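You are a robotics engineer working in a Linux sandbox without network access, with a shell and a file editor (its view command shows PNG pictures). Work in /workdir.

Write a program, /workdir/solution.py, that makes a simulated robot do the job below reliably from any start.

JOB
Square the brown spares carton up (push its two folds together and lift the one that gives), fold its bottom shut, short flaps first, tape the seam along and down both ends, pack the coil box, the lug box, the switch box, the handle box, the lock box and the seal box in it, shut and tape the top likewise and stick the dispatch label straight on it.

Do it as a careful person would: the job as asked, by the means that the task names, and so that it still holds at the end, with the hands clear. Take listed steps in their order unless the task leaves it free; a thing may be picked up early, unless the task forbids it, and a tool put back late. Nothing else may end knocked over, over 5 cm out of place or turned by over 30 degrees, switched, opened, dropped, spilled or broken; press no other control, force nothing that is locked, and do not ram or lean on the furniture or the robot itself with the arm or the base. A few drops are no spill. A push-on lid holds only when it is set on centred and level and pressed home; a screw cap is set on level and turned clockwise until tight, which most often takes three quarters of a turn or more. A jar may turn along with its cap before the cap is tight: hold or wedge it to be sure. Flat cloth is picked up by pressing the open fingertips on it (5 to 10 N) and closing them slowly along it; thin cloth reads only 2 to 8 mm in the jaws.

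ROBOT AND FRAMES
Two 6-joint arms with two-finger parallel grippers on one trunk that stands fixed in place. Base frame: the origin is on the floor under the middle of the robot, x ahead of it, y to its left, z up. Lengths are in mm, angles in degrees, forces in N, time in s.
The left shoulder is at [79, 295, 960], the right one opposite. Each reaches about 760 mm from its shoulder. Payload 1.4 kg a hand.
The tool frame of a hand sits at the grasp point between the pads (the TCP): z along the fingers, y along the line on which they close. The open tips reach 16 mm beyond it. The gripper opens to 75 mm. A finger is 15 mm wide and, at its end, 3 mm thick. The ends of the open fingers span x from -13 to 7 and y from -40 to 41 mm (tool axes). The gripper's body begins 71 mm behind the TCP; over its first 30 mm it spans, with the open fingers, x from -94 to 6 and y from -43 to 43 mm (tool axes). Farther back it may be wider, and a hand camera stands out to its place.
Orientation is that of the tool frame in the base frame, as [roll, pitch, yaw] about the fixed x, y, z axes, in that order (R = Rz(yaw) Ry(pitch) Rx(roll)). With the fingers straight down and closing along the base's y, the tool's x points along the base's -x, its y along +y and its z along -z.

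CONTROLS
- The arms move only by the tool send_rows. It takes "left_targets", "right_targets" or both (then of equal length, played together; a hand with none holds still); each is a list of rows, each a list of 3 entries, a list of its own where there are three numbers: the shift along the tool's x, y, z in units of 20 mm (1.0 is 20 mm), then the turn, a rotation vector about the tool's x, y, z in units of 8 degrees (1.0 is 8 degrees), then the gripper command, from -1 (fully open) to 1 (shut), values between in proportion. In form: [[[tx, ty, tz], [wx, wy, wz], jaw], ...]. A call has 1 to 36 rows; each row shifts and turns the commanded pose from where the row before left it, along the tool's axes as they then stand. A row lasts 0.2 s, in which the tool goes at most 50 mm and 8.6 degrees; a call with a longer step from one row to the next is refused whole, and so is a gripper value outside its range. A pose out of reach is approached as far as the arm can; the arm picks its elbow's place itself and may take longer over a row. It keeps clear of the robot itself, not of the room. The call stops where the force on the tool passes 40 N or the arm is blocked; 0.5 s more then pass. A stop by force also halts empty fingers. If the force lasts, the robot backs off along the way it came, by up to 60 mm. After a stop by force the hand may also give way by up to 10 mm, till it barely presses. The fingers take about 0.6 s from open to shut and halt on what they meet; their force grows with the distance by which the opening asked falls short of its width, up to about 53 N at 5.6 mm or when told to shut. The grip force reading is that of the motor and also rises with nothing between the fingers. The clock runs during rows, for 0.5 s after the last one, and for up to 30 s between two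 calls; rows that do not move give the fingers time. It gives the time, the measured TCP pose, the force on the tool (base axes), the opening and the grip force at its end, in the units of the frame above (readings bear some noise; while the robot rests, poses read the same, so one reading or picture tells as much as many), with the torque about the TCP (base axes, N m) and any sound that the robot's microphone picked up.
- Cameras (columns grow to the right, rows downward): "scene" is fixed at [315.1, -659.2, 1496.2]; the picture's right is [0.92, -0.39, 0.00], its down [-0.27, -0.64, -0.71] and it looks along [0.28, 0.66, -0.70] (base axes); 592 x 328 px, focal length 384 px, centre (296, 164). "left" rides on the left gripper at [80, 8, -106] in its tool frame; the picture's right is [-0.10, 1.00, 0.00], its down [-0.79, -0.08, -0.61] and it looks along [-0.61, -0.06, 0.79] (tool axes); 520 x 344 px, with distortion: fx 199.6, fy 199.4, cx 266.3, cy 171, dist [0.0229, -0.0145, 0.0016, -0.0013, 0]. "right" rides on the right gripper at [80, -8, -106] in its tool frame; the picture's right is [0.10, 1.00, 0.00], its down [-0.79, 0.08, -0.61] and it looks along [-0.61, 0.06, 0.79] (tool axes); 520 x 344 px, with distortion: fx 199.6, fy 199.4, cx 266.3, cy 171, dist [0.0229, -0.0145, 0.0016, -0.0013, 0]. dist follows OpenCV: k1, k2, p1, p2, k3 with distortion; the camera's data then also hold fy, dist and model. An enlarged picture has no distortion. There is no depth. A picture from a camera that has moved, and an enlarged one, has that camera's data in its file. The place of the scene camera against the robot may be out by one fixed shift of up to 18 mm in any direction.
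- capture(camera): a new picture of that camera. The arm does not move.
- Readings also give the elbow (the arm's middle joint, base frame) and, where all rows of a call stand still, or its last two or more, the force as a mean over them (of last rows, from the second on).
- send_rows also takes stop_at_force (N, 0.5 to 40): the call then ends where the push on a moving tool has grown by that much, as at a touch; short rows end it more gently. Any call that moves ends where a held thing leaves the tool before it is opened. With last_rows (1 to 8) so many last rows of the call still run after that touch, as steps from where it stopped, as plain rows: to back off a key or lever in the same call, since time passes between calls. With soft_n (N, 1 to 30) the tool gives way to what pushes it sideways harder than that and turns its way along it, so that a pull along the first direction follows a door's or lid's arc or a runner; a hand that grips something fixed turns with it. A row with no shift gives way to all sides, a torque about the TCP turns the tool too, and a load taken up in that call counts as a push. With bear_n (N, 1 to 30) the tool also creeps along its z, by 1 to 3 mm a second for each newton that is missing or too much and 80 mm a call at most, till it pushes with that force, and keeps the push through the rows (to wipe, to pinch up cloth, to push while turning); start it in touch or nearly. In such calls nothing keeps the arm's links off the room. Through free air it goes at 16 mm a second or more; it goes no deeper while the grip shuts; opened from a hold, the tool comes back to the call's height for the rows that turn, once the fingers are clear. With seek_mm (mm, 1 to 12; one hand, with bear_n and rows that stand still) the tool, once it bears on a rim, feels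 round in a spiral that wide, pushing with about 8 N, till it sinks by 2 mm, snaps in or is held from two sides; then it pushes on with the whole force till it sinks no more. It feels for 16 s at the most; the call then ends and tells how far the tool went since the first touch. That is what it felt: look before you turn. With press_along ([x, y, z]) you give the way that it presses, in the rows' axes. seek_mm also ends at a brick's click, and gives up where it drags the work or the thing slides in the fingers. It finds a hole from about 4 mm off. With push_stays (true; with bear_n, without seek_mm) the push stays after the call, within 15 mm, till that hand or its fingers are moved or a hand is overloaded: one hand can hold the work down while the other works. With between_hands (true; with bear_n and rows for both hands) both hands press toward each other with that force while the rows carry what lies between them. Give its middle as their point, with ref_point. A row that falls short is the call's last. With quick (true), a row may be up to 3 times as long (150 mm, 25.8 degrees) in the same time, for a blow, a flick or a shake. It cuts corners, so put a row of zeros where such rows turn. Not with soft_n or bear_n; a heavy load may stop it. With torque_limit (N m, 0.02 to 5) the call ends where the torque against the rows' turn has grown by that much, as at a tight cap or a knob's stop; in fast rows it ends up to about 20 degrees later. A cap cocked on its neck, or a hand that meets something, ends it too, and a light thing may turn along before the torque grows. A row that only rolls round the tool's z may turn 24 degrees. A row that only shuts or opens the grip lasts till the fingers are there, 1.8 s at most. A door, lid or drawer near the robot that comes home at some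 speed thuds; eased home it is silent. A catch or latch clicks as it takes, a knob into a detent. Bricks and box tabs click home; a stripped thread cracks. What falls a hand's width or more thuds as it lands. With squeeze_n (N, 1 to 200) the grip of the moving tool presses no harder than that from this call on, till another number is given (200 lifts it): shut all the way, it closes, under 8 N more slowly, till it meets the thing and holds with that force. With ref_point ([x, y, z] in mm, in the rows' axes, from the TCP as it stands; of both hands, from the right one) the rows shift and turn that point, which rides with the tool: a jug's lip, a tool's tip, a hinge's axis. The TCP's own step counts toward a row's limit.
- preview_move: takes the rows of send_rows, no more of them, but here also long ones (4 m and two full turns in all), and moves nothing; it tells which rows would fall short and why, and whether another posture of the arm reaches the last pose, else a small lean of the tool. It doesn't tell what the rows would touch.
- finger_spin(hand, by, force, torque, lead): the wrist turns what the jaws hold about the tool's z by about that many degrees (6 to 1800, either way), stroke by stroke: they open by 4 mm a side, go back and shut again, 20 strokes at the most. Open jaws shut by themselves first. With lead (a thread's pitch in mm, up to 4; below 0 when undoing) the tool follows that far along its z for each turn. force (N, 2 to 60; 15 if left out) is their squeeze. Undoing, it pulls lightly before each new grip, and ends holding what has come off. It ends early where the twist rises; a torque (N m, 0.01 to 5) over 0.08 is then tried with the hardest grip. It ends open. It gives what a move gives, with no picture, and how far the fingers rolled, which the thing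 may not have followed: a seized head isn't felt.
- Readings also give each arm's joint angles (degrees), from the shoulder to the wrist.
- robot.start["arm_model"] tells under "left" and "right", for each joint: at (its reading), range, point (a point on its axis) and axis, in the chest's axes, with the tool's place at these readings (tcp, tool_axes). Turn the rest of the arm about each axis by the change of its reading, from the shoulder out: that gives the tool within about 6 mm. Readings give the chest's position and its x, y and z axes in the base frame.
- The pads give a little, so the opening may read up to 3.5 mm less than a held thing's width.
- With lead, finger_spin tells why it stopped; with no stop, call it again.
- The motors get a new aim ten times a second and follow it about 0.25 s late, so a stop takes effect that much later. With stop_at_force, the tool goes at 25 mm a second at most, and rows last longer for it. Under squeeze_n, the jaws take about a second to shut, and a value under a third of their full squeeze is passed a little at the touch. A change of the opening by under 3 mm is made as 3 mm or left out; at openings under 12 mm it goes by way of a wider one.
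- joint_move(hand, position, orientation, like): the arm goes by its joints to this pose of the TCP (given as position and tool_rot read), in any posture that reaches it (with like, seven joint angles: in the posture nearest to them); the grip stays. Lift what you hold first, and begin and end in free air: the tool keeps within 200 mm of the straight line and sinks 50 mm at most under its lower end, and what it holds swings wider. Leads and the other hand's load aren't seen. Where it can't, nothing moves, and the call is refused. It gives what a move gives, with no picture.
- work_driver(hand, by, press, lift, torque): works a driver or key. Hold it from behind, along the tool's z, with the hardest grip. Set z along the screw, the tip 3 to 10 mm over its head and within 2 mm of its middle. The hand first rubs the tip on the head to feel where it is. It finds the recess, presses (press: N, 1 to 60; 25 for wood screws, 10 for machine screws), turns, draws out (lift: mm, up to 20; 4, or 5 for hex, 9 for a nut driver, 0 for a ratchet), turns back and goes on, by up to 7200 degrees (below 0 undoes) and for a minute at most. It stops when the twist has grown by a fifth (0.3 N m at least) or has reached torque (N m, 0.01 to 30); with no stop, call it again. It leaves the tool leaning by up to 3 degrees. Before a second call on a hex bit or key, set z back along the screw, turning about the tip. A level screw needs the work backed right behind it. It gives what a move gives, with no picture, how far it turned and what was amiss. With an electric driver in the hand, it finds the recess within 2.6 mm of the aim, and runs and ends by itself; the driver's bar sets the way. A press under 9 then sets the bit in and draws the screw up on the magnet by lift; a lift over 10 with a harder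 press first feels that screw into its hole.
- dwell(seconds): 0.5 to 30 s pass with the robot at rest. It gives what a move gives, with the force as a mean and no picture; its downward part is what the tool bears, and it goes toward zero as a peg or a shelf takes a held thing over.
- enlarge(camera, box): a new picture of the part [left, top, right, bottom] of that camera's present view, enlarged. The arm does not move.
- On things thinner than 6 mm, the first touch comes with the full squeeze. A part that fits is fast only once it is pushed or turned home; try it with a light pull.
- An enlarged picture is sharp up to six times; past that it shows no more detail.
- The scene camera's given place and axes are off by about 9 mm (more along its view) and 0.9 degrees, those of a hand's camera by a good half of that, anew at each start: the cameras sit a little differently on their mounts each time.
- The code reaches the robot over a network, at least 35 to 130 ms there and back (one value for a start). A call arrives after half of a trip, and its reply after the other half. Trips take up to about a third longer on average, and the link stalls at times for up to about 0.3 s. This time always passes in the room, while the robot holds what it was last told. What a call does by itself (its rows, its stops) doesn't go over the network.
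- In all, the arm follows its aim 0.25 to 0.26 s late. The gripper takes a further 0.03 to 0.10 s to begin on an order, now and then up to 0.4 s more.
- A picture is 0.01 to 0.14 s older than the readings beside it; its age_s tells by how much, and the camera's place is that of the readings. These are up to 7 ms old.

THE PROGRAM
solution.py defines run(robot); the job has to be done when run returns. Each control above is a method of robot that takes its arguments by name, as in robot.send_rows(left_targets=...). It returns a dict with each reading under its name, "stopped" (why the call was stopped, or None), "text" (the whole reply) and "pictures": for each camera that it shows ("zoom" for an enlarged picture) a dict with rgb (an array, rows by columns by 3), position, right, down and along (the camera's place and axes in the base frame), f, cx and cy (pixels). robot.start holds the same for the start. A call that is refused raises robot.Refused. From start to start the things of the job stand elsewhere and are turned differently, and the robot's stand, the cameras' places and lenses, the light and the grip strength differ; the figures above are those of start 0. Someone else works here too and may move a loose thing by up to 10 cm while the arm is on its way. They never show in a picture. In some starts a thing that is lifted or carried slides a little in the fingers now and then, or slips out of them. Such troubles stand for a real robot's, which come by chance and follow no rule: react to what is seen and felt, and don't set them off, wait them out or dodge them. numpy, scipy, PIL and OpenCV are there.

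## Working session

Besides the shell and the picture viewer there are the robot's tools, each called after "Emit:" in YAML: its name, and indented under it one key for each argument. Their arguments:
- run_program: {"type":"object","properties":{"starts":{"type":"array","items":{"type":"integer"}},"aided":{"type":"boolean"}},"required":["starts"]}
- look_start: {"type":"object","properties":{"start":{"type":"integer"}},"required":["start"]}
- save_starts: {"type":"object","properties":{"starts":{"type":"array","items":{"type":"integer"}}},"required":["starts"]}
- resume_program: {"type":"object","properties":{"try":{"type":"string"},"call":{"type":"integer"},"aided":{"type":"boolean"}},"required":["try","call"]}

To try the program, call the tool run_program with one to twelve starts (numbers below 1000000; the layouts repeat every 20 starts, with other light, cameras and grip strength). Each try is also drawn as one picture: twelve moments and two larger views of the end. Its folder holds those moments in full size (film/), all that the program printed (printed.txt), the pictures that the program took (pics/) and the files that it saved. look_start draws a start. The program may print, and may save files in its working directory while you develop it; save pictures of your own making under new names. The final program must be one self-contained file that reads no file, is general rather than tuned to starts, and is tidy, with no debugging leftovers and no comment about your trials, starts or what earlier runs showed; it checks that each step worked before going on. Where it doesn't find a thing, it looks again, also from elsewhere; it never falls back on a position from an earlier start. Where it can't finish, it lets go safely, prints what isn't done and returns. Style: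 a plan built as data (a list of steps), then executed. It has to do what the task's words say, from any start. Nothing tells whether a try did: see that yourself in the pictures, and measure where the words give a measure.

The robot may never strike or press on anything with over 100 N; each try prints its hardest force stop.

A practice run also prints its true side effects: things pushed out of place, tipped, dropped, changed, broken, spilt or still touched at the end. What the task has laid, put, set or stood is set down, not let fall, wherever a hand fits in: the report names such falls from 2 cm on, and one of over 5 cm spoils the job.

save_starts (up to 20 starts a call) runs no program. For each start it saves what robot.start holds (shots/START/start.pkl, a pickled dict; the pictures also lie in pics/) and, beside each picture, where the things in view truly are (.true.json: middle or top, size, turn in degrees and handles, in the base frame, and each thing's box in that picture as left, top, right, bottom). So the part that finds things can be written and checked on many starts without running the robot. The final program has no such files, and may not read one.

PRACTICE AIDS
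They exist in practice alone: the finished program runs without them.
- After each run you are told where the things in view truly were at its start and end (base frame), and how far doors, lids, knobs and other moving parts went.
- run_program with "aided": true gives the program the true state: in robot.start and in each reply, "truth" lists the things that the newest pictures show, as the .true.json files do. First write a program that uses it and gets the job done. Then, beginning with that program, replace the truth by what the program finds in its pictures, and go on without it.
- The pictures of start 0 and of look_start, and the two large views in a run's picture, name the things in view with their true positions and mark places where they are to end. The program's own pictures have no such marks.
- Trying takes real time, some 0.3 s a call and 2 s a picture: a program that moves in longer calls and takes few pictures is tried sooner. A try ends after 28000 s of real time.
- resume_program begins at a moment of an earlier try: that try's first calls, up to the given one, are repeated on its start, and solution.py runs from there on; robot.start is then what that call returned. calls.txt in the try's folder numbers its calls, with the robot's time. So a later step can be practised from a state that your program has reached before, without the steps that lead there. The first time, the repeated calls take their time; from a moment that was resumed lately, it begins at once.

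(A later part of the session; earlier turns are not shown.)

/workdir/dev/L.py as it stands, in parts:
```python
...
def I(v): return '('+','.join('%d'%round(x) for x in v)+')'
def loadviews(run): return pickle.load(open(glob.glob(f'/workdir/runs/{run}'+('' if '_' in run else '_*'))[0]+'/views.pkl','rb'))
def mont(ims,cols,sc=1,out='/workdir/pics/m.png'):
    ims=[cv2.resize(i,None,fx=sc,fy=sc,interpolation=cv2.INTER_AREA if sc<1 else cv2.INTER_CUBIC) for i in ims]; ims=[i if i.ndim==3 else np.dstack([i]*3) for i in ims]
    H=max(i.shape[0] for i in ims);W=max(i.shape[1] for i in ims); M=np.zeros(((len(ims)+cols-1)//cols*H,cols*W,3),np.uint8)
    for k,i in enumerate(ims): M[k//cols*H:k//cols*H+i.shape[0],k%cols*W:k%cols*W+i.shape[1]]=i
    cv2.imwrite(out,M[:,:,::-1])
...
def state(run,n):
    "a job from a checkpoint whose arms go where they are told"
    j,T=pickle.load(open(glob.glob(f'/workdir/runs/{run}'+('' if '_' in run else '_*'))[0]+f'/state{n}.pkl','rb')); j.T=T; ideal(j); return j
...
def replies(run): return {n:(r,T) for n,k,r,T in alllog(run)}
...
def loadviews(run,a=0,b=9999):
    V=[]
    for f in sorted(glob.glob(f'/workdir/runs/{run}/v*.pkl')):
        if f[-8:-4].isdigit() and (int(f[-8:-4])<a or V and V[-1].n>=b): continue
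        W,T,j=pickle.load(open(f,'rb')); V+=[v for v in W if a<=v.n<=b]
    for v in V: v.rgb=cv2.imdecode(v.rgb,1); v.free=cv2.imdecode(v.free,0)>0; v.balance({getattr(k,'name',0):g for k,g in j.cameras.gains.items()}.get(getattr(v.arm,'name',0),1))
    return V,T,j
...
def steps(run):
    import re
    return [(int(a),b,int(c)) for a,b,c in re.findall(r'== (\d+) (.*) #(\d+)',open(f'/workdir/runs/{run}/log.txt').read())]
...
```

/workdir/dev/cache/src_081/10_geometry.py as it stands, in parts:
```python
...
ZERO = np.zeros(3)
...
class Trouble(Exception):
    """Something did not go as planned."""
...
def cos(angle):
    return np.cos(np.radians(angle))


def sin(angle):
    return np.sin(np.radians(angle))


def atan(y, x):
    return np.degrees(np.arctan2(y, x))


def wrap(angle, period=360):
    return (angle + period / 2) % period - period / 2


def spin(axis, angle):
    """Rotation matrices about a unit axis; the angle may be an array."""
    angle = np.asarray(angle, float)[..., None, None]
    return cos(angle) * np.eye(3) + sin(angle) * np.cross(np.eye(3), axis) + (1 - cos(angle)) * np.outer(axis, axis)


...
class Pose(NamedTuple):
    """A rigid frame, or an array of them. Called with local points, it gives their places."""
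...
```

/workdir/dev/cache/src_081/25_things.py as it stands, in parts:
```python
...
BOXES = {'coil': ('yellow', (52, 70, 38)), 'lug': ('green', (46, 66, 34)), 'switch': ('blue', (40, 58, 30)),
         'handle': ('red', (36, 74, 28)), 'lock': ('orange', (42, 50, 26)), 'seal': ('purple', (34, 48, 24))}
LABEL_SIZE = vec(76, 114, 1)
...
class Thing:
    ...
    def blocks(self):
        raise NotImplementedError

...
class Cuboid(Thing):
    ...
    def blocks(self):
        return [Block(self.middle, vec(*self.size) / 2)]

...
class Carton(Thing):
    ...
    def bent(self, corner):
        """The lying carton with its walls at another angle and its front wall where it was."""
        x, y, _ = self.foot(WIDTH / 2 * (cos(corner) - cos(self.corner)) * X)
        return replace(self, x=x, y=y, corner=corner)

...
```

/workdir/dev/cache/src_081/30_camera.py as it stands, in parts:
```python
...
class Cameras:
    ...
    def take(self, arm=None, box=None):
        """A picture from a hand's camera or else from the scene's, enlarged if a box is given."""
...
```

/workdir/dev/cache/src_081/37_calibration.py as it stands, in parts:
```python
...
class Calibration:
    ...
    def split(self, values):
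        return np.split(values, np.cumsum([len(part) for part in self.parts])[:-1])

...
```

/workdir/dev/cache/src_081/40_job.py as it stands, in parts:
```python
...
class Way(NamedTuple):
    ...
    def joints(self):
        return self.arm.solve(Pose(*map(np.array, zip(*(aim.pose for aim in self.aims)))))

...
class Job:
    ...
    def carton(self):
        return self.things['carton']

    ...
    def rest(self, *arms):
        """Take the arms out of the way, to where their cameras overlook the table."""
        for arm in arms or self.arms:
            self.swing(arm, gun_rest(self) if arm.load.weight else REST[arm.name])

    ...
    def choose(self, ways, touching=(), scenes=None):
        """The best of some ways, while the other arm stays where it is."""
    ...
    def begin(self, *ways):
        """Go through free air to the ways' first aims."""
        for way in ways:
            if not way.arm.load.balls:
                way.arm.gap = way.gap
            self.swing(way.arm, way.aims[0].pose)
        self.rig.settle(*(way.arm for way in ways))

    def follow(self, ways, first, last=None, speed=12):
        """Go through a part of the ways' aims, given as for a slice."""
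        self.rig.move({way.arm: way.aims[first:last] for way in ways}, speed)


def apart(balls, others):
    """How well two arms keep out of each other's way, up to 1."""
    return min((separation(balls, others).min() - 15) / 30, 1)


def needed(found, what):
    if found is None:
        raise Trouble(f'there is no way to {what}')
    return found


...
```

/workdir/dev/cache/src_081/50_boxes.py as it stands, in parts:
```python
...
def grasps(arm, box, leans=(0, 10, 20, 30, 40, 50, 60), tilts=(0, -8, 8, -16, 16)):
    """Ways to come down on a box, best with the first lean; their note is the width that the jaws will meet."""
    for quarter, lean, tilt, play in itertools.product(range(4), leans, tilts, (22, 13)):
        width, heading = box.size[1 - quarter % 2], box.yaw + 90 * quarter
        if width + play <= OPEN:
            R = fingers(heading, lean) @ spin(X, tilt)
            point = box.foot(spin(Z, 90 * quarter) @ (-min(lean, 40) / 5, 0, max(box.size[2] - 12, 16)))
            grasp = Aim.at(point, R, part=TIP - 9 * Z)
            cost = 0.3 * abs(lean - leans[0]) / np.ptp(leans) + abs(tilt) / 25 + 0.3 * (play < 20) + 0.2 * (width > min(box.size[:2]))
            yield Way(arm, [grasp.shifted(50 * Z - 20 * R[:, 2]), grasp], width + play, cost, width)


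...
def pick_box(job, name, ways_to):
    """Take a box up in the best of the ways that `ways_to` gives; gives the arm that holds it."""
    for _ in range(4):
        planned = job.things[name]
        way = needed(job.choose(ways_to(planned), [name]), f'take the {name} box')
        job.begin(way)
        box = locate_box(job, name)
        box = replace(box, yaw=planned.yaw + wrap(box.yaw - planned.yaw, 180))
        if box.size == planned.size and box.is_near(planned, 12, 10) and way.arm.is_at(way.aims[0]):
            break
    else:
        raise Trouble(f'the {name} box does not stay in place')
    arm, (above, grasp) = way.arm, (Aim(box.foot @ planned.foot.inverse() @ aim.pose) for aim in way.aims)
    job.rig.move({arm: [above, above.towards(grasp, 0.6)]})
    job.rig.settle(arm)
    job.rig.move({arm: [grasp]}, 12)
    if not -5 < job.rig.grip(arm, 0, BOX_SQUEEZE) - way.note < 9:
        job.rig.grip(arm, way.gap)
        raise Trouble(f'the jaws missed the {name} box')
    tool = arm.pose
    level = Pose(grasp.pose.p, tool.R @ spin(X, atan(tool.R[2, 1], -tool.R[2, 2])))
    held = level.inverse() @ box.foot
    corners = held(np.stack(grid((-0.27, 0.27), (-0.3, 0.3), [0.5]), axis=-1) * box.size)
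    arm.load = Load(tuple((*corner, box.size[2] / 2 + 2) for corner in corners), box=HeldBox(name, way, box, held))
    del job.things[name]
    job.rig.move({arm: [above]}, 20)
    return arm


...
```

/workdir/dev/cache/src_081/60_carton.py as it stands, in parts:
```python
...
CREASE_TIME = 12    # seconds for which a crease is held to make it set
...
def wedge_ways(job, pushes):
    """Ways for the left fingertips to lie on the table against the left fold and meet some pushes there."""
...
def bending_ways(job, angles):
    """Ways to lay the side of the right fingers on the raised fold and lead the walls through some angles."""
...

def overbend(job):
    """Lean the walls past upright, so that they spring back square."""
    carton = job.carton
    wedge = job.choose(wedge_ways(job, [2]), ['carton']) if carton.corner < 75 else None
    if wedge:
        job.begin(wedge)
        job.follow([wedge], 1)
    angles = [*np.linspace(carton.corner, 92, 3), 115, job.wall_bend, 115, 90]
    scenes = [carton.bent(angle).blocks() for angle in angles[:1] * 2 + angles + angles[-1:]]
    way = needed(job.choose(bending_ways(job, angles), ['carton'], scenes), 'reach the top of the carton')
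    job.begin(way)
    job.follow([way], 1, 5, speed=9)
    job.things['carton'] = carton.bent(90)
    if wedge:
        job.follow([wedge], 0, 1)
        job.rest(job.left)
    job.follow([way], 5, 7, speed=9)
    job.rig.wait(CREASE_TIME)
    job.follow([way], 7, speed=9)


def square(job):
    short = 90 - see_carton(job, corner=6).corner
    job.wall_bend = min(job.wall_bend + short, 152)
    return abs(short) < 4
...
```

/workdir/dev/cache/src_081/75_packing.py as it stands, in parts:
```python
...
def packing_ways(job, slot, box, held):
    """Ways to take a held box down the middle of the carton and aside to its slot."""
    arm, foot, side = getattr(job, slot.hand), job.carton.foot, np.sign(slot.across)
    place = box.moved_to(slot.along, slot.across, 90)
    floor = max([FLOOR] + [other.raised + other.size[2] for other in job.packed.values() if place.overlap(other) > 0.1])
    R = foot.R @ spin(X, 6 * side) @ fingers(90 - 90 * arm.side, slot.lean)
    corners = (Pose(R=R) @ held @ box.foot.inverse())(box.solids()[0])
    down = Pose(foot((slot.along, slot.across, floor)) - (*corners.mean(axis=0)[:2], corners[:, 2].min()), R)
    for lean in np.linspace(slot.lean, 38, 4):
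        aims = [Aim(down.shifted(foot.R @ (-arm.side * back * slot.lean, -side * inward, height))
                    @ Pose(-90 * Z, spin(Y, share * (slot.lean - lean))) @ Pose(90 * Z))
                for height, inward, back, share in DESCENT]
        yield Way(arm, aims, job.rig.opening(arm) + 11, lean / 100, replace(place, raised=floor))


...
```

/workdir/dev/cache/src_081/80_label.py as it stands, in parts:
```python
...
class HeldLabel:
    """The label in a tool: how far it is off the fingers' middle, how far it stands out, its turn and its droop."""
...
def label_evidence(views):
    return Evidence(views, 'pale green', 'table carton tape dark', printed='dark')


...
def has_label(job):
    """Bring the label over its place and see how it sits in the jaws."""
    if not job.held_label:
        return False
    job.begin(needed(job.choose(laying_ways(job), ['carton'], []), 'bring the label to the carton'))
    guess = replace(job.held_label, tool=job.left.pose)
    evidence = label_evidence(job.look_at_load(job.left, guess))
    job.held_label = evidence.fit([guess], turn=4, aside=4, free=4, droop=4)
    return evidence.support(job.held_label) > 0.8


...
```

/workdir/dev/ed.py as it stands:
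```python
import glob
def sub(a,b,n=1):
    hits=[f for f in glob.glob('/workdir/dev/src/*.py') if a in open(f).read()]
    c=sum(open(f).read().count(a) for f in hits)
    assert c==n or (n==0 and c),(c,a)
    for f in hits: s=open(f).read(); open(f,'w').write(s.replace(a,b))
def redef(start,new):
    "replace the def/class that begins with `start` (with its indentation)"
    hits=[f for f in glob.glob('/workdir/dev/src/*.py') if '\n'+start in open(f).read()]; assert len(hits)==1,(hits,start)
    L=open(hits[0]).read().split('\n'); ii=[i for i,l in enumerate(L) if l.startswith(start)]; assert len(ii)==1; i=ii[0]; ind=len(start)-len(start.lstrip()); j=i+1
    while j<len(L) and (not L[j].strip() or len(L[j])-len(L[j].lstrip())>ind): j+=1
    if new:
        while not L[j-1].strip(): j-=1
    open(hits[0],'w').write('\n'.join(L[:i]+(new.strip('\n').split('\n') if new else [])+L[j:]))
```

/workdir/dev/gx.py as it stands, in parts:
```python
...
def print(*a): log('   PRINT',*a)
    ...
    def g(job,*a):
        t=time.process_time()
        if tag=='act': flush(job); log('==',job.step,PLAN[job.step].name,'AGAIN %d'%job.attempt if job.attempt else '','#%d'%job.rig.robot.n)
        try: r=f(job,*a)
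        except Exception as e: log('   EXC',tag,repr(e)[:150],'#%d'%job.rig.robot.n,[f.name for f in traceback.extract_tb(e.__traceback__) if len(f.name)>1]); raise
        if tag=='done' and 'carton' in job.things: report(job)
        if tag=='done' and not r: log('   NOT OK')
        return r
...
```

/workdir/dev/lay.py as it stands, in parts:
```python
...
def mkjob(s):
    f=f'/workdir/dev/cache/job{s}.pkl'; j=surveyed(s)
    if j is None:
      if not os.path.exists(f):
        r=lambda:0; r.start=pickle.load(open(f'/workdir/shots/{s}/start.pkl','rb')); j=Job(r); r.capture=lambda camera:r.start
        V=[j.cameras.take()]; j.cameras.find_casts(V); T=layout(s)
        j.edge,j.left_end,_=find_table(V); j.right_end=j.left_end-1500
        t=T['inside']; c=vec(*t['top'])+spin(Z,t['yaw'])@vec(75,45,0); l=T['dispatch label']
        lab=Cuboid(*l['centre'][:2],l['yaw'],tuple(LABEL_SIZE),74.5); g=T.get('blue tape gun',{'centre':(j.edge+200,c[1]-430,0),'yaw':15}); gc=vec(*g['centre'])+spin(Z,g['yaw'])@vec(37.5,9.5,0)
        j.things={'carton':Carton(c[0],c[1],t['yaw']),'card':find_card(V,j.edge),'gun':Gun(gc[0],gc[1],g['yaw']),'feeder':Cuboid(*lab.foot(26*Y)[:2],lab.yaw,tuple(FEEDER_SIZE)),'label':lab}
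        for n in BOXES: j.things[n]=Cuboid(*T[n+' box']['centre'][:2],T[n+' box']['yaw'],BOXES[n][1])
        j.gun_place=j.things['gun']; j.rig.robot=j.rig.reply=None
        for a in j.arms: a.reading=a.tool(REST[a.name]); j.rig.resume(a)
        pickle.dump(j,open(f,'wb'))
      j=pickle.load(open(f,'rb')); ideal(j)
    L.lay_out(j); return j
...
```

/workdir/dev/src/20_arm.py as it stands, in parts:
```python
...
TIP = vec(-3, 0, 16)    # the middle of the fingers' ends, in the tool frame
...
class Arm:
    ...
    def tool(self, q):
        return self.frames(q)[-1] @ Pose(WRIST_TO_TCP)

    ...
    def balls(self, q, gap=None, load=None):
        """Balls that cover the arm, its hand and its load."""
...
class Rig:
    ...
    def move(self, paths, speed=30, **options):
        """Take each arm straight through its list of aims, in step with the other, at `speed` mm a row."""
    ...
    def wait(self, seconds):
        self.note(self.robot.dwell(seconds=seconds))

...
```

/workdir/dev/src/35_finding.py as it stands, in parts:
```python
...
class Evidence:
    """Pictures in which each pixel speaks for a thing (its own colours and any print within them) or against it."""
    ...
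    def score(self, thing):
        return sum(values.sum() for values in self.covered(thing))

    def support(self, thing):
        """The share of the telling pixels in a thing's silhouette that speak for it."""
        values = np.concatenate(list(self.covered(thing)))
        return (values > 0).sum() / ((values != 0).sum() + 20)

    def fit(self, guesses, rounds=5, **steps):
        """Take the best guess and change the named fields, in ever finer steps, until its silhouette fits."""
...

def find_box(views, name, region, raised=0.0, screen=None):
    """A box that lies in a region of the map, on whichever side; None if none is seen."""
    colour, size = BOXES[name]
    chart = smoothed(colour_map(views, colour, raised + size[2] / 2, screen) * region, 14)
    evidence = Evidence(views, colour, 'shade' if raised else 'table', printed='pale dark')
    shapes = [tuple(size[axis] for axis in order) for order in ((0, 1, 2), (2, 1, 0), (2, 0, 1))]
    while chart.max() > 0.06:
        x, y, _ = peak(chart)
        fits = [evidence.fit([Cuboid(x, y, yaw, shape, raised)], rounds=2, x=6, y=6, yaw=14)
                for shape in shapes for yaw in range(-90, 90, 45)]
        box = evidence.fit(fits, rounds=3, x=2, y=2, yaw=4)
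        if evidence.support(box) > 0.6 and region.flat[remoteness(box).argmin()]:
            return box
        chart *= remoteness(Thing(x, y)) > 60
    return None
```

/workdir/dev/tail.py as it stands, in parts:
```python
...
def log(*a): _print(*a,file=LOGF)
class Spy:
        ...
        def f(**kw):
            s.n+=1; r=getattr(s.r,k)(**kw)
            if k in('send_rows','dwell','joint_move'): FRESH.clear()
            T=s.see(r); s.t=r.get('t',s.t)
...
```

View /workdir/pics/m.png

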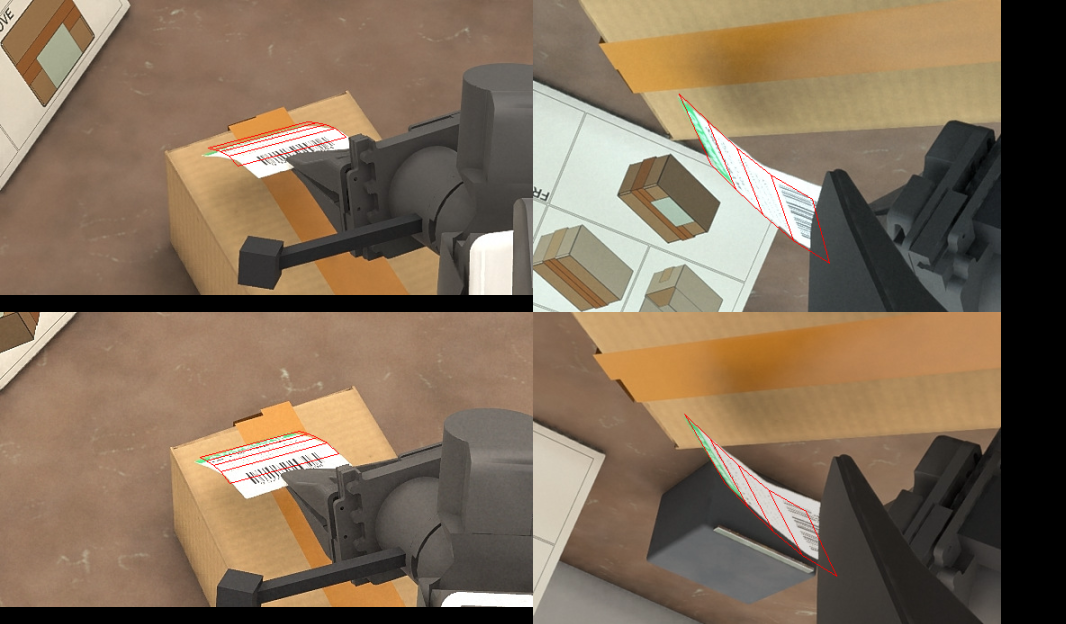

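```bash
cd /workdir/dev; sed -n '1,100p' src/35_finding.py; sed -n '1,75p' src/30_camera.py
```

```text
# ----------------------------------------------------------------------------------------------- finding things

CELL = 4.0
MAP_X, MAP_Y = np.meshgrid(np.arange(150, 1000, CELL), np.arange(-1100, 750, CELL), indexing='ij')


def colour_map(views, colours, height=0.0, screen=None):
    """For each cell of a level map, the share of the views that see it, past any screen, in one of the named colours."""
    points = np.stack([MAP_X, MAP_Y, np.full_like(MAP_X, TABLE + height)], axis=-1)
    coloured, seen = 0, 0.5
    for view in views:
        clear = ~screen.hides(points, view.pose.p) if screen else 1
        coloured = coloured + clear * view.sample(view.mask(colours), points)
        seen = seen + clear * view.sample(view.free, points)
    return coloured / seen


def smoothed(chart, size):
    return cv2.GaussianBlur(np.float32(chart), (0, 0), size / CELL)


def peak(chart):
    """The place and the value of a map's highest cell."""
    cell = chart.argmax()
    return MAP_X.flat[cell], MAP_Y.flat[cell], chart.flat[cell]


def remoteness(thing):
    """How far each cell of the map is from a thing."""
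    return np.hypot(MAP_X - thing.x, MAP_Y - thing.y)


def silhouette(view, solids):
    """Convex solids drawn in a view: the mask, and the part of the picture that it covers."""
    outlines = [view.project(solid) for solid in solids if (view.pose.local(solid)[:, 2] > 5).all()]
    every = np.concatenate(outlines or [np.zeros((1, 2))])
    low = np.clip(every.min(axis=0).astype(int), 0, np.array(view.shape[::-1]) - 1)
    high = np.clip(every.max(axis=0).astype(int) + 2, low + 1, view.shape[::-1])
    mask = np.zeros((high - low)[::-1], np.uint8)
    for outline in outlines:
        cv2.fillConvexPoly(mask, cv2.convexHull(np.int32((outline - low) * 16)), 1, cv2.LINE_8, 4)
    return mask, (slice(low[1], high[1]), slice(low[0], high[0]))


def hulls(mask):
    """A mask with each of its patches made convex."""
    patches = cv2.morphologyEx(cv2.medianBlur(np.uint8(mask), 3), cv2.MORPH_CLOSE, np.ones((7, 7)))
    for contour in cv2.findContours(patches, cv2.RETR_EXTERNAL, cv2.CHAIN_APPROX_SIMPLE)[0]:
        cv2.fillConvexPoly(patches, cv2.convexHull(contour), 1)
    return patches


class Evidence:
    """Pictures in which each pixel speaks for a thing (its own colours and any print within them) or against it."""

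    def __init__(self, views, own, against, printed=None, parts=slice(None)):
        self.images = []
        self.add(views, own, against, printed, parts)

    def add(self, views, own, against, printed=None, parts=slice(None)):
        """Take in pictures whose colours go for some of the thing's solids."""
        for view in views:
            mask = view.mask(own)
            if printed:
                mask = np.maximum(mask, hulls(mask) * view.mask(printed))
            self.images.append((view, mask - view.mask(against) * (1 - mask), parts))

    def covered(self, thing):
        solids = thing.solids()
        for view, image, parts in self.images:
            mask, window = silhouette(view, solids[parts])
            yield image[window][mask > 0]

    def score(self, thing):
        return sum(values.sum() for values in self.covered(thing))

    def support(self, thing):
        """The share of the telling pixels in a thing's silhouette that speak for it."""
        values = np.concatenate(list(self.covered(thing)))
        return (values > 0).sum() / ((values != 0).sum() + 20)

    def fit(self, guesses, rounds=5, **steps):
        """Take the best guess and change the named fields, in ever finer steps, until its silhouette fits."""
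        thing = max(guesses, key=self.score)
        best = self.score(thing)
        for scale in 0.5 ** np.arange(rounds):
            for _ in range(8):
                before = best
                for (name, step), sign in itertools.product(steps.items(), (1, -1)):
                    trial = replace(thing, **{name: getattr(thing, name) + sign * scale * step})
                    score = self.score(trial)
                    if score > best:
                        thing, best = trial, score
                if best == before:
                    break
        return thing


def find_table(views):
    """The x of the table's near edge and the y of its left and right ends."""
# ----------------------------------------------------------------------------------------------------- cameras

TABLE_COLOUR, CARTON_COLOUR = vec(1.225, 1, 0.818), vec(1.25, 1, 0.69)
# Ranges of hue and saturation after the white balance, and of brightness as a share of the table's.
COLOURS = {'table': ((12, 31), (0.24, 0.42), (0.3, 1.6)), 'carton': ((31, 44), (0.37, 0.66), (0.25, 9)),
           'red': ((-15, 14), (0.42, 1), (0.3, 9)), 'orange': ((17, 36), (0.56, 1), (0.3, 9)),
           'yellow': ((42, 66), (0.42, 1), (0.4, 9)), 'green': ((110, 165), (0.25, 1), (0.25, 9)),
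           'blue': ((200, 235), (0.3, 1), (0.35, 9)), 'purple': ((258, 310), (0.22, 1), (0.3, 9)),
           'tape': ((17, 35), (0.46, 1), (0.3, 9)), 'shade': ((25, 46), (0.3, 0.66), (0.1, 1.25)),
           'pale': ((-45, 315), (0, 0.22), (0.95, 9)), 'dark': ((-45, 315), (0, 0.24), (0, 0.8))}


def resemble(colours, colour, tolerance):
    """Which of some colours are like a given one but for their brightness."""
    return norm(np.log(colours / colours[:, 1:2] / colour)) < tolerance


def camera_pose(picture):
    """A picture's camera as the robot gives it: x to the right, y downward, z along the view."""
    left, _, right = np.linalg.svd(np.column_stack([picture['right'], picture['down'], picture['along']]))
    return Pose(vec(*picture['position']), left @ right)


class View:
    """An undistorted picture with the true pose of its camera and the postures of the arms at that moment."""

    def __init__(self, picture, arm, motors):
        self.arm, self.motors = arm, motors
        self.told = self.pose = camera_pose(picture)
        self.focal = vec(picture['f'], picture.get('fy', picture['f']))
        self.centre = vec(picture['cx'], picture['cy']) - 0.5
        self.rgb = np.ascontiguousarray(picture['rgb'], np.uint8)
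        self.shape = self.rgb.shape[:2]
        if picture.get('dist') is not None:
            lens = np.array([[self.focal[0], 0, self.centre[0]], [0, self.focal[1], self.centre[1]], [0, 0, 1]])
            maps = cv2.initUndistortRectifyMap(lens, vec(*picture['dist']), None, lens, self.shape[::-1], cv2.CV_32F)
            self.rgb = cv2.remap(self.rgb, *maps, cv2.INTER_CUBIC, borderMode=cv2.BORDER_REPLICATE)
        self.gaps = {each: each.gap for each in motors}
        self.free = self.hsv = None

    def project(self, points):
        local = self.pose.local(points)
        return local[..., :2] / np.maximum(local[..., 2:], 5) * self.focal + self.centre

    def rays(self, pixels):
        """Unit directions through pixels, in the camera's axes."""
        flat = (pixels - self.centre) / self.focal
        return unit(np.concatenate([flat, np.ones_like(flat[..., :1])], axis=-1))

    def at_height(self, pixels, z):
        rays = self.rays(pixels) @ self.pose.R.T
        return self.pose.p + rays * (z - self.pose.p[2]) / np.minimum(rays[..., 2:], -1e-3)

    def sample(self, image, points):
        """The values of an image at the places where a two-dimensional array of points shows; 0 outside it."""
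        pixels = np.clip(self.project(points), -9, 9999).astype(np.float32)
        return cv2.remap(image.astype(np.float32), pixels, None, cv2.INTER_LINEAR)

    def mask_arms(self):
        """Work out which pixels no arm can be hiding."""
        hidden = np.zeros(self.shape, np.uint8)
        turns = np.arange(0, 360, 30)[:, None]
        for arm, motor in self.motors.items():
            q = arm.true_joints(motor)
            finger_backs = arm.balls(q, self.gaps[arm] + 28, Load())[FINGER_ENDS:-LINKS - len(HAND_BALLS)]
            for *centre, radius in (*arm.balls(q, self.gaps[arm]), *finger_backs):
                radius += 4 if arm is self.arm else 12
                if self.pose.local(vec(*centre))[2] > radius:
                    sight = unit(centre - self.pose.p)
                    across = unit(np.cross(sight, self.pose.R[:, 0]))
                    rim = centre + radius * (cos(turns) * across + sin(turns) * np.cross(sight, across))
                    cv2.fillConvexPoly(hidden, self.project(rim).round().astype(np.int32), 1)
        self.free = hidden == 0

    def table_pixels(self):
```

```bash
cd /workdir/dev; cat > x_.py <<'E'
exec(open('L.py').read())
@dataclass(frozen=True)
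class H2(HeldLabel):
    sag: float=0.
    twist: float=0.
    dip: float=0.
    def solids(self):
        root = self.tool @ Pose(TIP + (self.aside-60*sin(self.turn-self.t0)) * X+self.sag*Y, spin(Y, self.turn)@spin(Z,self.twist))
        slopes = self.dip+(self.droop-self.dip) * (1 - np.linspace(7 / 8, 1 / 8, 4)[:, None] ** 3)
        line = np.cumsum([ZERO, *self.free / 4 * (cos(slopes) * Z - np.sign(root.R[2, 1]) * sin(slopes) * Y)], axis=0)
        edges = root(line[:, None] + LABEL_SIZE[0] / 2 * np.array([X, -X]))
        return [np.concatenate(pair) for pair in zip(edges, edges[1:])]
ims=[]
for run in '075_start38 075_start45 079_start40 079_start51 081_start32 081_start34 081_start47 081_start53 081_start57 081_start58 081_start62'.split():
    S=steps(run); b=[s[2] for s in S if s[0]==37][0]
    V,T,_=loadviews(run,b-4,b); j=state(run,b); h=j.held_label; R=replies(run)
    true=wrap(j.T['dispatch label']['yaw']-j.T['inside']['yaw'],90)
    def head(h): root=h.tool@h.root; return atan(root.R[1,2],root.R[0,2])-j.carton.yaw
    t0=min(range(-60,61,15),key=lambda t:abs(head(replace(h,turn=t)))); H2.t0=t0; g=H2(h.tool,t0)
    out=[]
    for views,steps_ in ((V[:1],dict(turn=4,aside=4,free=4)),(V,dict(aside=4,free=4,droop=4,turn=4)),(V,dict(aside=4,free=4,droop=4,sag=3,turn=4)),(V,dict(aside=4,free=4,droop=4,sag=3,turn=4,twist=3)),(V,dict(aside=4,free=4,droop=4,sag=3,turn=4,twist=3,dip=6))):
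        e=label_evidence(views); f=e.fit([g],**steps_); out.append('%5.1f'%(head(f)-true))
    print(run,'open %5.1f'%(head(g)-true),'old %5.1f'%(head(h)-true),*out,I((f.aside,f.free,f.droop,f.sag,f.twist,f.dip)))
E
python x_.py
```

```text
Traceback (most recent call last):
  File "/workdir/dev/x_.py", line 16, in <module>
    V,T,_=loadviews(run,b-4,b); j=state(run,b); h=j.held_label; R=replies(run)
          ~~~~~~~~~^^^^^^^^^^^
  File "<string>", line 80, in loadviews
UnboundLocalError: cannot access local variable 'T' where it is not associated with a value
```

```bash
cd /workdir/dev; sed -i "s/'075_start38 075_start45 079_start40 079_start51 081/'079_start40 079_start51 081/" x_.py; ls /workdir/runs/079_start40/v*.pkl | head -3; python x_.py 2>&1 | tail -12
```

```text
/workdir/runs/079_start40/views0.pkl
/workdir/runs/079_start40/views1.pkl
079_start40 open   0.9 old  -1.5  -2.3  -1.8  -1.8  -1.8  -1.8 (-2,105,18,0,1,-2)
079_start51 open  -0.9 old  -0.9  -0.9  -0.9  -0.9  -0.9  -0.9 (0,99,18,0,2,0)
081_start32 open   0.0 old   0.6   1.7   0.8   0.6   1.4   1.4 (0,101,18,0,1,-3)
081_start34 open  -0.4 old  -2.6  -3.5  -3.7  -5.9  -5.9  -5.9 (2,96,13,-1,0,-1)
081_start47 open   1.2 old   1.2   1.5   0.6  -0.2   1.2   1.2 (2,104,18,0,1,0)
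081_start53 open   0.2 old  -0.9   0.7  -0.4  -0.7   0.7   0.7 (2,104,17,0,2,0)
081_start57 open  -0.1 old  -8.8  -0.1  -8.8  -9.4  -4.5  -8.8 (18,109,18,0,23,-14)
081_start58 open   0.2 old  -4.8   1.3   0.2  -0.9   3.5   3.2 (2,100,18,-4,2,-6)
081_start62 open   0.0 old  -1.0  -0.5  -0.8  -0.8  -0.8  -0.8 (3,102,18,0,0,0)
```

```bash
cd /workdir/dev; cat > x_.py <<'E'
exec(open('L.py').read())
ims=[]
for run in '079_start40 079_start51 081_start32 081_start34 081_start47 081_start53 081_start57 081_start58 081_start62'.split():
    S=steps(run); b=[s[2] for s in S if s[0]==37][0]
    if run<'08':
        V=[v for f in sorted(glob.glob(f'/workdir/runs/{run}/v0*.pkl')) for v in []]
    try: V,T,_=loadviews(run,b-4,b)
    except Exception as e: continue
    j=state(run,b); h=j.held_label
    def head(h): root=h.tool@h.root; return atan(root.R[1,2],root.R[0,2])-j.carton.yaw
    t0=min(range(-60,61,15),key=lambda t:abs(head(replace(h,turn=t)))); e=label_evidence(V); out=[]
    for d in (0,-8,8,-16,16):
        f=e.fit([HeldLabel(h.tool,t0+d)],aside=4,free=4,droop=4); g=e.fit([f],turn=4,aside=4,free=4,droop=4); out.append('%.2f/%.2f(%d)'%(e.score(g)/e.score(f),e.support(f),g.turn-t0))
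    print(run,*out)
    if run[-2:] in('57','34'): ims+=[np.uint8(127+127*i[1]) for i in e.images]
mont(ims,2,.7)
E
python x_.py
```

```text
079_start40 1.03/0.97(-2) 1.00/0.91(-8) 1.28/0.89(-2) 1.39/0.79(-5) 1.64/0.80(-2)
079_start51 1.00/0.99(0) 1.00/0.93(-8) 1.08/0.99(2) 1.02/0.91(-11) 1.22/0.95(1)
081_start32 1.00/1.00(0) 1.11/0.94(0) 1.11/0.97(0) 1.26/0.87(0) 1.25/0.93(0)
081_start34 1.01/0.96(-1) 1.00/0.93(-8) 1.11/0.91(-1) 1.06/0.90(-8) 1.22/0.88(1)
081_start47 1.00/1.00(0) 1.09/0.94(0) 1.12/0.98(0) 1.20/0.88(0) 1.26/0.94(0)
081_start53 1.00/0.99(0) 1.05/0.95(-1) 1.11/0.98(-1) 1.09/0.89(-11) 1.25/0.94(-1)
081_start57 1.08/0.98(-8) 1.00/0.94(-8) 1.26/0.91(-5) 1.01/0.88(-16) 1.58/0.84(-8)
081_start58 1.02/0.98(-4) 1.03/0.94(-3) 1.17/0.94(-5) 1.16/0.86(-6) 1.33/0.86(-4)
081_start62 1.00/1.00(0) 1.13/0.92(0) 1.14/0.94(0) 1.35/0.82(0) 1.28/0.87(0)
```

View /workdir/pics/m.png

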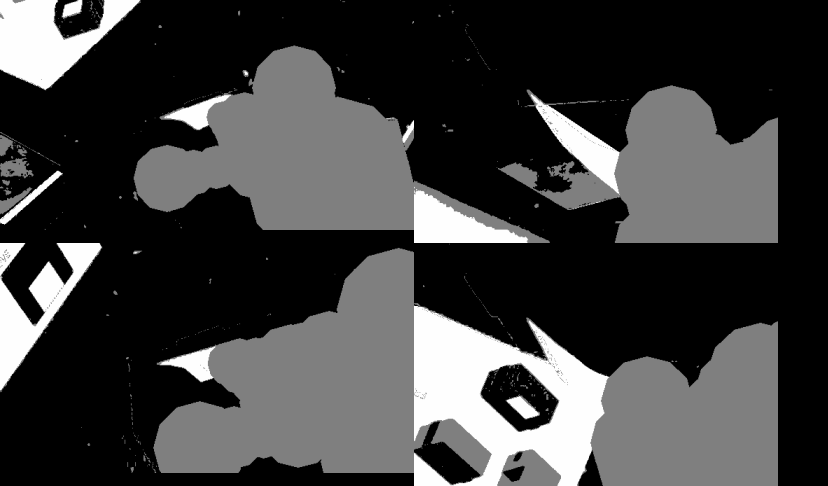

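```bash
cd /workdir/dev; cat src/70_taping.py; for r in 34 58; do sed -n '/== 30/,/== 31/p' /workdir/runs/081_start$r/log.txt | grep -v "carton err" | cut -c1-170; done
```

```text
# ------------------------------------------------------------------------------------------------- the tape gun

GUN_WEIGHT, GUN_CENTRE, HANDLE = 4.0, vec(-18, -15, 0), vec(-85, -27, -3)
GUN_BALLS = ([(x, -27, 0, 17) for x in (-180, -150, -120)] + [(30 * cos(a), 30 * sin(a), 0, 33) for a in range(0, 360, 60)]
             + [(x, y, z, r) for x, y, r in ((72, -45, 22), (104, -60, 14)) for z in (-15, 15)])
TAPING_GRIP = Pose(HANDLE, fingers(0, 15, 180))


@dataclass(frozen=True)
class HeldGun:
    """The gun in a tool, by how far it has shifted and turned in the jaws."""
    tool: Pose
    x: float = 0.0
    z: float = 0.0
    roll: float = 0.0
    pitch: float = 0.0

    @property
    def in_tool(self):
        slip = Pose(HANDLE + (self.x, 0, self.z), spin(Y, self.pitch) @ spin(X, self.roll)) @ Pose(-HANDLE)
        return TAPING_GRIP.inverse() @ slip

    def solids(self):
        return Gun.outline(self.tool @ self.in_tool)


def gun_load(in_tool):
    return Load(tuple(placed(in_tool, GUN_BALLS)), GUN_WEIGHT, in_tool(GUN_CENTRE))


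def locate_gun(job):
    views = []
    for q in SURVEY[:2 if 'gun' in job.things and not (job.attempt or job.things['gun'].roll) else 4]:
        job.swing(job.right, q)
        views.append(job.cameras.take(job.right))
    job.things['gun'] = find_gun(views + [job.cameras.take()], job.carton)
    return job.things['gun']


def gun_way(job, grip, place, goal=None, cost=0.0):
    """The way down to the gun, down to a goal for it, and off it there."""
    goal = goal or place
    first, last, out = Aim(place.middle @ grip), Aim(goal.middle @ grip), goal.middle.R @ place.middle.R[2]
    aims = [first.shifted(70 * Z), first, last.shifted(70 * Z), last, last.shifted(70 * out)]
    return Way(job.right, aims, OPEN if place.on_edge else 62, cost, (grip, goal))


def pick_gun(job, way):
    """Take the gun up after a last look at it."""
    planned, (grip, _) = job.things['gun'], way.note
    job.begin(way)
    evidence = gun_evidence([job.cameras.take(job.right)], job.carton)
    gun = evidence.fit([planned], x=4, y=4, yaw=2)
    if evidence.support(gun) < 0.8 - 0.1 * job.attempt or not gun.is_near(planned, *vec(15, 8) * (1 + job.attempt / 2)):
        raise Trouble('the tape gun has been moved')
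    grasp = Aim(gun.middle @ grip)
    job.rig.move({job.right: [grasp.shifted(35 * Z), grasp]}, 15)
    job.rig.settle(job.right)
    if job.rig.grip(job.right, 0) < 18:
        raise Trouble('the jaws missed the tape gun')
    del job.things['gun']
    job.right.load = gun_load(grip.inverse())
    job.rig.move({job.right: [way.aims[0]]}, 12)


def put_gun(job, way):
    """Set the gun down at the goal of a way, let the table take its weight, and let go."""
    arm, (over, down, away), (_, goal) = job.right, way.aims[2:], way.note
    job.swing(arm, over.pose)
    job.rig.move({arm: [down.shifted(12 * Z)]}, 12)
    job.rig.settle(arm)
    job.rig.move({arm: [down]}, 6)
    arm.aim, arm.load = Aim.at(down.pose(arm.load.centre), down.pose.R, GUN_WEIGHT * Z, arm.load.centre), Load()
    job.things['gun'] = goal
    job.rig.move({arm: [down]}, 6)
    job.rig.grip(arm, way.gap)
    job.rig.move({arm: [away]}, 20)


def gun_grips(gun):
    """Grips on the lying gun, with their costs: on its handle, and on the roll if that stands on edge."""
    middle, R = gun.middle, gun.foot.R @ spin(spin(Y, gun.rise) @ X, wrap(gun.roll, 90))
    spots = [(middle(HANDLE + along * X), heading, 0.5 * gun.on_edge - along / 100)
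             for along, heading in ((0, 0), (-45, 180), (-85, 180))]
    spots += [(middle.p + height * R[:, 2], heading, height / 40 - 0.9) for height in (36, 44) for heading in (0, 180)] * gun.on_edge
    for (point, heading, cost), lean, tilt in itertools.product(spots, range(0, 49, 8), range(-24, 25, 8)):
        tool = Pose(point + abs(tilt) / 5 * Z * (not gun.on_edge), R @ spin(X, -tilt) @ fingers(heading, lean))
        yield middle.inverse() @ tool, cost + abs(tilt) / 25 + lean / 200


def shifting_ways(job, goal):
    """Ways to take the gun to a goal or part of the way; a gun that has rolled over is tipped towards its side."""
    gun = job.things['gun']
    grips = [(grip, cost) for grip, cost in gun_grips(gun) if job.rate(gun_way(job, grip, gun), ['gun']) > 0]
    unpropped = replace(gun, roll=90 * round(gun.roll / 90), rise=0)
    stops = [(unpropped.towards(goal, share), 9 - 4 * share) for share in (1, 0.6, 0.3)]
    if gun.roll:
        rolls = [0.45 * unpropped.roll] if gun.on_edge else [-105, 105]
        stops += [(replace(goal, yaw=goal.yaw + turn, roll=roll), abs(turn) / 100) for turn in range(-120, 31, 30) for roll in rolls]
    for stop, detour in stops:
        if stop.is_near(goal, 1, 1) or stop.room(job.obstacles('gun')) > 15:
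            yield from (gun_way(job, grip, gun, stop, cost + detour) for grip, cost in grips)


def dragging_ways(job):
    """Ways to draw the gun into the open by its roller."""
    gun, arm = job.things['gun'], job.right
    roller = gun.middle(ROLLER) + 10 * Z
    for x, y, lean in itertools.product((-10, -70, -130), range(-120, 121, 60), (0, 20, 40)):
        goal, shift = gun.moved_to(gun.x + x, gun.y + y, gun.yaw), vec(x, y, 0)
        if min(goal.x, roller[0] + x + 40) > job.edge + 70 and goal.room(job.obstacles('gun')) > 15:
            first = Aim(Pose(roller, fingers(bearing(arm, roller), lean)))
            aims = [first.shifted(each) for each in (70 * Z, ZERO, shift, shift + 70 * Z)]
            yield Way(arm, aims, 50, norm((goal.foot.p - gun_rest(job).p)[:2]) / 100 + lean / 150, goal)


def shift_gun(job, goal):
    """Bring the gun to a goal, or at least nearer to it or to where it can be gripped."""
    way = job.choose(shifting_ways(job, goal), ['gun'], [])
    if way:
        pick_gun(job, way)
        put_gun(job, way)
    else:
        way = needed(job.choose(dragging_ways(job), ['gun'], []), 'move the tape gun')
        job.begin(way)
        for aim, gap in zip(way.aims[1:], (0, way.gap, way.gap)):
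            job.rig.move({way.arm: [aim]}, 12)
            job.rig.grip(way.arm, gap, 20)
        job.things['gun'] = way.note


def handy_place(job):
    """A place near its own where the gun can be taken and left with the grip for taping."""
    home = job.gun_place
    places = [(home.moved_to(home.x + x, home.y + y, home.yaw + turn), norm(vec(x, y)) / 200 + turn / 150)
              for x, y, turn in itertools.product(range(0, -200, -25), range(0, 200, 25), range(0, 71, 10))]
    ways = [gun_way(job, TAPING_GRIP, place, cost=cost) for place, cost in places if place.x > job.edge + 80]
    return needed(job.choose(ways, ['gun'], []), 'take the tape gun').note[1]


def fetch_gun(job):
    for _ in range(5):
        gun = locate_gun(job)
        way = gun_way(job, TAPING_GRIP, gun)
        if not gun.roll and job.rate(way, ['gun']) > 0.2:
            pick_gun(job, way)
            job.held_gun = HeldGun(job.right.pose)
            return job.rest(job.right)
        shift_gun(job, handy_place(job))


def see_held_gun(job):
    """See how the gun sits in the jaws."""
    if not has_gun(job):
        raise Trouble('the tape gun has slipped out of the jaws')
    guess = replace(job.held_gun, tool=job.right.pose)
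    evidence = Evidence(job.look_at_load(job.right, guess), 'tape blue', 'table carton pale dark')
    job.held_gun = evidence.fit([guess], x=3, z=3, roll=2, pitch=2)
    job.right.load = gun_load(job.held_gun.in_tool)


def has_gun(job):
    return job.right.load.weight > 0 and job.rig.opening(job.right) > 15


def lay_gun_down(job):
    if has_gun(job):
        see_held_gun(job)
        put_gun(job, gun_way(job, job.held_gun.in_tool.inverse(), handy_place(job)))
    elif not gun_down(job):
        shift_gun(job, handy_place(job))


def gun_down(job):
    return not job.right.load.weight and locate_gun(job).is_near(handy_place(job), 40, 20)


def return_gun(job):
    if not job.things['gun'].is_near(job.gun_place, 15, 8):
        shift_gun(job, job.gun_place)


def gun_returned(job):
    return locate_gun(job).is_near(job.gun_place, 20, 12)


# ------------------------------------------------------------------------------------------------------ taping

ROLLING_FORCE = 7
ROLLING = LONG_HINGE + BOARD / 2 + ROLLER_RADIUS    # the height of the roller's axis on the seam
BESIDE = LENGTH / 2 + BOARD + ROLLER_RADIUS         # and how far out it is on an end wall


class Stretch(NamedTuple):
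    """A part of the tape's course: where the roller's axis goes in the carton's frame and how the gun may stand there.

    At the left end the gun's blade faces the wall, and only a strong lean keeps it from cutting the tape short.
    """
    start: np.ndarray
    end: np.ndarray
    normal: np.ndarray
    leans: tuple
    skews: tuple = (0,)


STRETCHES = {'right half': Stretch(vec(102, 0, ROLLING), vec(-5, 0, ROLLING), Z, (-10, -18, -25, 5)),
             'left half': Stretch(vec(10, 0, ROLLING), vec(-103, 0, ROLLING), Z, (10, 0, 20)),
             'right end': Stretch(vec(BESIDE, 0, 2), vec(BESIDE, 0, 40), X, (-22, -15, -32, -8)),
             'left end': Stretch(vec(-BESIDE, 0, 42), vec(-BESIDE, 0, 3), -X, (56, 50), (0, 3, 6))}


def rolling_way(job, stretch, lean, skew):
    middle, gun = job.carton.middle, job.held_gun.in_tool
    normal = middle.R @ stretch.normal
    R = spin(normal, skew) @ middle.R @ spin(Y, -lean) @ np.column_stack([-Z, X, -Y]) @ gun.R.T
    first, last = (Aim.at(middle(point), R, -ROLLING_FORCE * normal, gun(ROLLER)) for point in stretch[:2])
    touch = first.towards(last, 0.06).relaxed()    # well off the edge, over which the roller would run away
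    aims = [touch.shifted(25 * normal), touch, first, last, last.relaxed(), last.relaxed().shifted(22 * normal + 6 * Z)]
    return Way(job.right, aims, cost=stretch.leans.index(lean) / 20 + skew ** 2 / 45, note=(lean, skew))


def rolling_ways(job, stretch):
    return [rolling_way(job, stretch, lean, skew) for lean in stretch.leans for skew in stretch.skews]


def shutting_ways(job):
    """Ways to press both long flaps down with the open left hand."""
    for lean in (38, 46, 54):
        R = fingers(job.carton.yaw, lean)
        aims = [Aim.against(job.carton.lid((-64, 0, height)), R, -Z, force)
                for height, force in ((75, 0), (40, 0), (20, 10), (0, 20), (0, 24), (0, 18))]
        if job.carton.front == 90:
            aims[2:5] = aims[5].relaxed(), aims[5], aims[5]
        yield Way(job.left, aims, OPEN, lean / 100)


def steadying_ways(job):
    """Ways to hold the carton down by its back flap."""
    for along, toe, lean in itertools.product((0, 30, 60), (0, 25, 50, 75), (35, 50, 62)):
        press = Aim.against(job.carton.lid((along, 52, 0)), fingers(job.carton.yaw - toe, lean), -Z, 18)
        yield Way(job.left, [press.relaxed().shifted(40 * Z), press.relaxed()] + [press] * 4, cost=lean / 200 + along / 300)


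def tape(job, name):
    """Roll a stretch of tape on while the left hand holds the carton down."""
    if not has_gun(job):
        fetch_gun(job)
        see_carton(job)
    stretch, rig = STRETCHES[name], job.rig
    holds = steadying_ways(job) if name.startswith('left') else shutting_ways(job)
    hold, way = needed(job.choose_pair([*holds, *rolling_ways(job, stretch)], ['carton']), f'tape the {name}')
    job.begin(*((hold,) if job.carton.front < 90 else (way, hold)))
    job.follow([hold], 1, speed=10)
    job.update_carton(front=90, back=90, left=90, right=90)
    job.begin(way)
    see_held_gun(job)
    _, touch, first, last, *leaving = rolling_way(job, stretch, *way.note).aims
    pressed = hold.aims[-1]
    braced = Aim.at(pressed.pose(TIP), pressed.pose.R, pressed.force - 0.6 * first.force * (1, 1, 0))
    rig.move({job.left: [pressed, braced], job.right: [touch, first]}, 8)
    normal, count = unit(first.force), int(norm(stretch.end - stretch.start) / 18) + 2
    stroke = [first.towards(last, share) for share in (*np.linspace(0, 1, count), 1)]
    rig.track({job.right: stroke}, 8, job.held_gun.in_tool(ROLLER), normal)
    rig.move({job.left: [pressed], job.right: leaving}, 10)
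    rig.move({job.left: [pressed.relaxed(), hold.aims[0]]}, 12)


def tape_shows(job, stretch):
    """Whether a stretch has a stronger colour than the card beside it, seen from rest or else from closer by."""
    middle = job.carton.middle
    along = np.linspace(stretch.start, stretch.end, 9)[:, None] - ROLLER_RADIUS * stretch.normal
    points, normal = middle(along + vec(-11, 11, -42, 42)[:, None] * Y), middle.R @ stretch.normal
    seen = np.zeros(len(points), bool)
    for look in range(3):
        peering = look and job.peer_at(points.mean(axis=(0, 1)), normal, 3 * job.attempt + look)
        for view in [job.cameras.take(peering)] if peering else job.look(job.carton, 0):
            red, green, blue = np.moveaxis(view.sample(cv2.blur(view.rgb, (3, 3)), points) + 1, -1, 0)
            tint = np.log(red ** 2 / green / blue)
            clear = view.sample(view.free, points).min(axis=1) * (unit(view.pose.p - points[0, 0]) @ normal > 0.08)
            seen |= (tint[:, :2].min(axis=1) - tint[:, 2:].mean(axis=1)) * clear > 0.12
            log('   tint',look,I(100*(tint[:, :2].min(axis=1) - tint[:, 2:].mean(axis=1)) * clear))
        if seen.all():
            break
    job.rest()
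    return (~seen).sum() <= job.attempt    # what has been rolled twice may stay hidden in places


def taped(job, name):
    if name == 'right half':
        carton = see_carton(job, [replace(job.carton, front=55, back=55)], corner=2)
        if carton.front < 90:
            return False
    else:
        see_carton(job)
    return tape_shows(job, STRETCHES[name])


== 30 tape the right half of the top  #956
  !! 980 1641.2 {'heard': 'snap'}
   tint 0 (0,0,0,0,0,0,0,0,0)
   tint 0 (0,70,74,75,76,77,77,77,79)
   tint 1 (0,45,73,72,69,65,66,65,65)
   tint 2 (-2,27,65,55,50,48,49,45,41)
   seen (420,-138,-34) corner 90  (90,90,90,90) | true bt=90 ft=90 lt=90 lw=90 c(462,-80,792) -35 90
   NOT OK
== 30 tape the right half of the top AGAIN 1 #989
  !! 1008 1695.5 {'heard': 'snap'}
   tint 0 (0,0,0,0,0,0,0,0,0)
   tint 0 (75,71,73,74,76,76,76,77,78)
   seen (420,-138,-35) corner 90  (90,90,90,90) | true bt=90 ft=90 lt=90 lw=90 c(462,-80,792) -35 90
CHECKPOINT 1013  MB 249 t 1697.0
== 31 tape the left half of the top  #1013
== 30 tape the right half of the top  #900
  !! 920 1560.0 {'heard': 'snap'}
   tint 0 (59,60,0,0,0,0,0,0,0)
   tint 0 (18,10,5,5,6,9,9,6,0)
   tint 1 (59,51,45,45,46,43,42,31,1)
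   tint 2 (23,16,17,20,19,22,24,21,-2)
   seen (434,-139,-34) corner 92  (90,90,90,90) | true bt=90 ft=90 lt=90 lw=87 rt=90 c(470,-66,792) -33 90
   NOT OK
== 30 tape the right half of the top AGAIN 1 #929
  !! 949 1614.3 {'heard': 'snap'}
   tint 0 (57,56,58,59,0,0,0,0,0)
   tint 0 (19,8,6,7,7,8,10,8,7)
   tint 1 (69,65,60,51,40,31,27,22,24)
   seen (434,-139,-34) corner 93  (90,90,90,90) | true bt=90 ft=90 lt=90 lw=87 rt=90 c(470,-66,792) -33 90
CHECKPOINT 957  MB 260 t 1622.3
== 31 tape the left half of the top  #957
```

```bash
cd /workdir/dev; cat > y_.py <<'E'
from ed import *
redef("def overbend(",'''
def overbend(job):
    """Lean the walls past upright, so that they spring back square; while they are low, the left hand backs the carton up."""
    carton = job.carton
    job.rest()
    angles = [*np.linspace(carton.corner, 92, 3), 115, job.wall_bend, 115, 90]
    scenes = [carton.bent(angle).blocks() for angle in angles[:1] * 2 + angles + angles[-1:]]
    way = needed(job.choose(bending_ways(job, angles), ['carton'], scenes), 'reach the top of the carton')
    raising = job.right.balls(way.joints()[:5], way.gap)
    wedges = [each for each in wedge_ways(job, [2]) if apart(job.left.balls(each.joints()[-1], each.gap), raising) > 0]
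    wedge = job.choose(wedges, ['carton']) if carton.corner < 75 else None
    if wedge:
        job.begin(wedge)
        job.follow([wedge], 1)
    job.begin(way)
    job.follow([way], 1, 5, speed=9)
    job.things['carton'] = carton.bent(90)
    if wedge:
        job.follow([wedge], 0, 1)
        job.rest(job.left)
    job.follow([way], 5, 7, speed=9)
    job.rig.wait(CREASE_TIME)
    job.follow([way], 7, speed=9)
''')
sub('''    job.held_label = evidence.fit([guess], turn=4, aside=4, free=4, droop=4)
''','''    straight = evidence.fit([guess], aside=4, free=4, droop=4)
    turned = evidence.fit([straight], turn=4, aside=4, free=4, droop=4)
    job.held_label = turned if evidence.score(turned) > 1.15 * evidence.score(straight) else straight
''')
sub("max(box.size[2] - 12, 16)","max(box.size[2] - 7 - lean / 12, 16)")
sub("spin(X, 6 * side)","spin(X, 8 if side > 0 else -5)")
sub('''    job.rig.move({arm: [grasp]}, 12)
    if not -5''','''    job.rig.move({arm: [grasp]}, 12)
    log('   between',box_evidence([job.cameras.take(arm)], name).support(box))
    if box_evidence([job.cameras.take(arm)], name).support(box) < 0.6 - 0.1 * job.attempt:
        job.rig.move({arm: [above]}, 20)
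        raise Trouble(f'the {name} box is not between the jaws')
    if not -5''')
sub('''def find_box(views, name, region, raised=0.0, screen=None):''','''def box_evidence(views, name, raised=0.0):
    return Evidence(views, BOXES[name][0], 'shade' if raised else 'table', printed='pale dark')


def find_box(views, name, region, raised=0.0, screen=None):''')
sub("evidence = Evidence(views, colour, 'shade' if raised else 'table', printed='pale dark')","evidence = box_evidence(views, name, raised)")
E
python y_.py; ls /workdir/runs/081_start62/film | tail -4; python - <<'E'
import cv2,glob
fs=sorted(glob.glob('/workdir/runs/081_start62/film/*')); print([cv2.imread(f).shape for f in fs[-3:]])
E
```

```text
08_1141s.png
09_1393s.png
10_1733s.png
11_1906s.png
[(400, 640, 3), (400, 640, 3), (400, 640, 3)]
```

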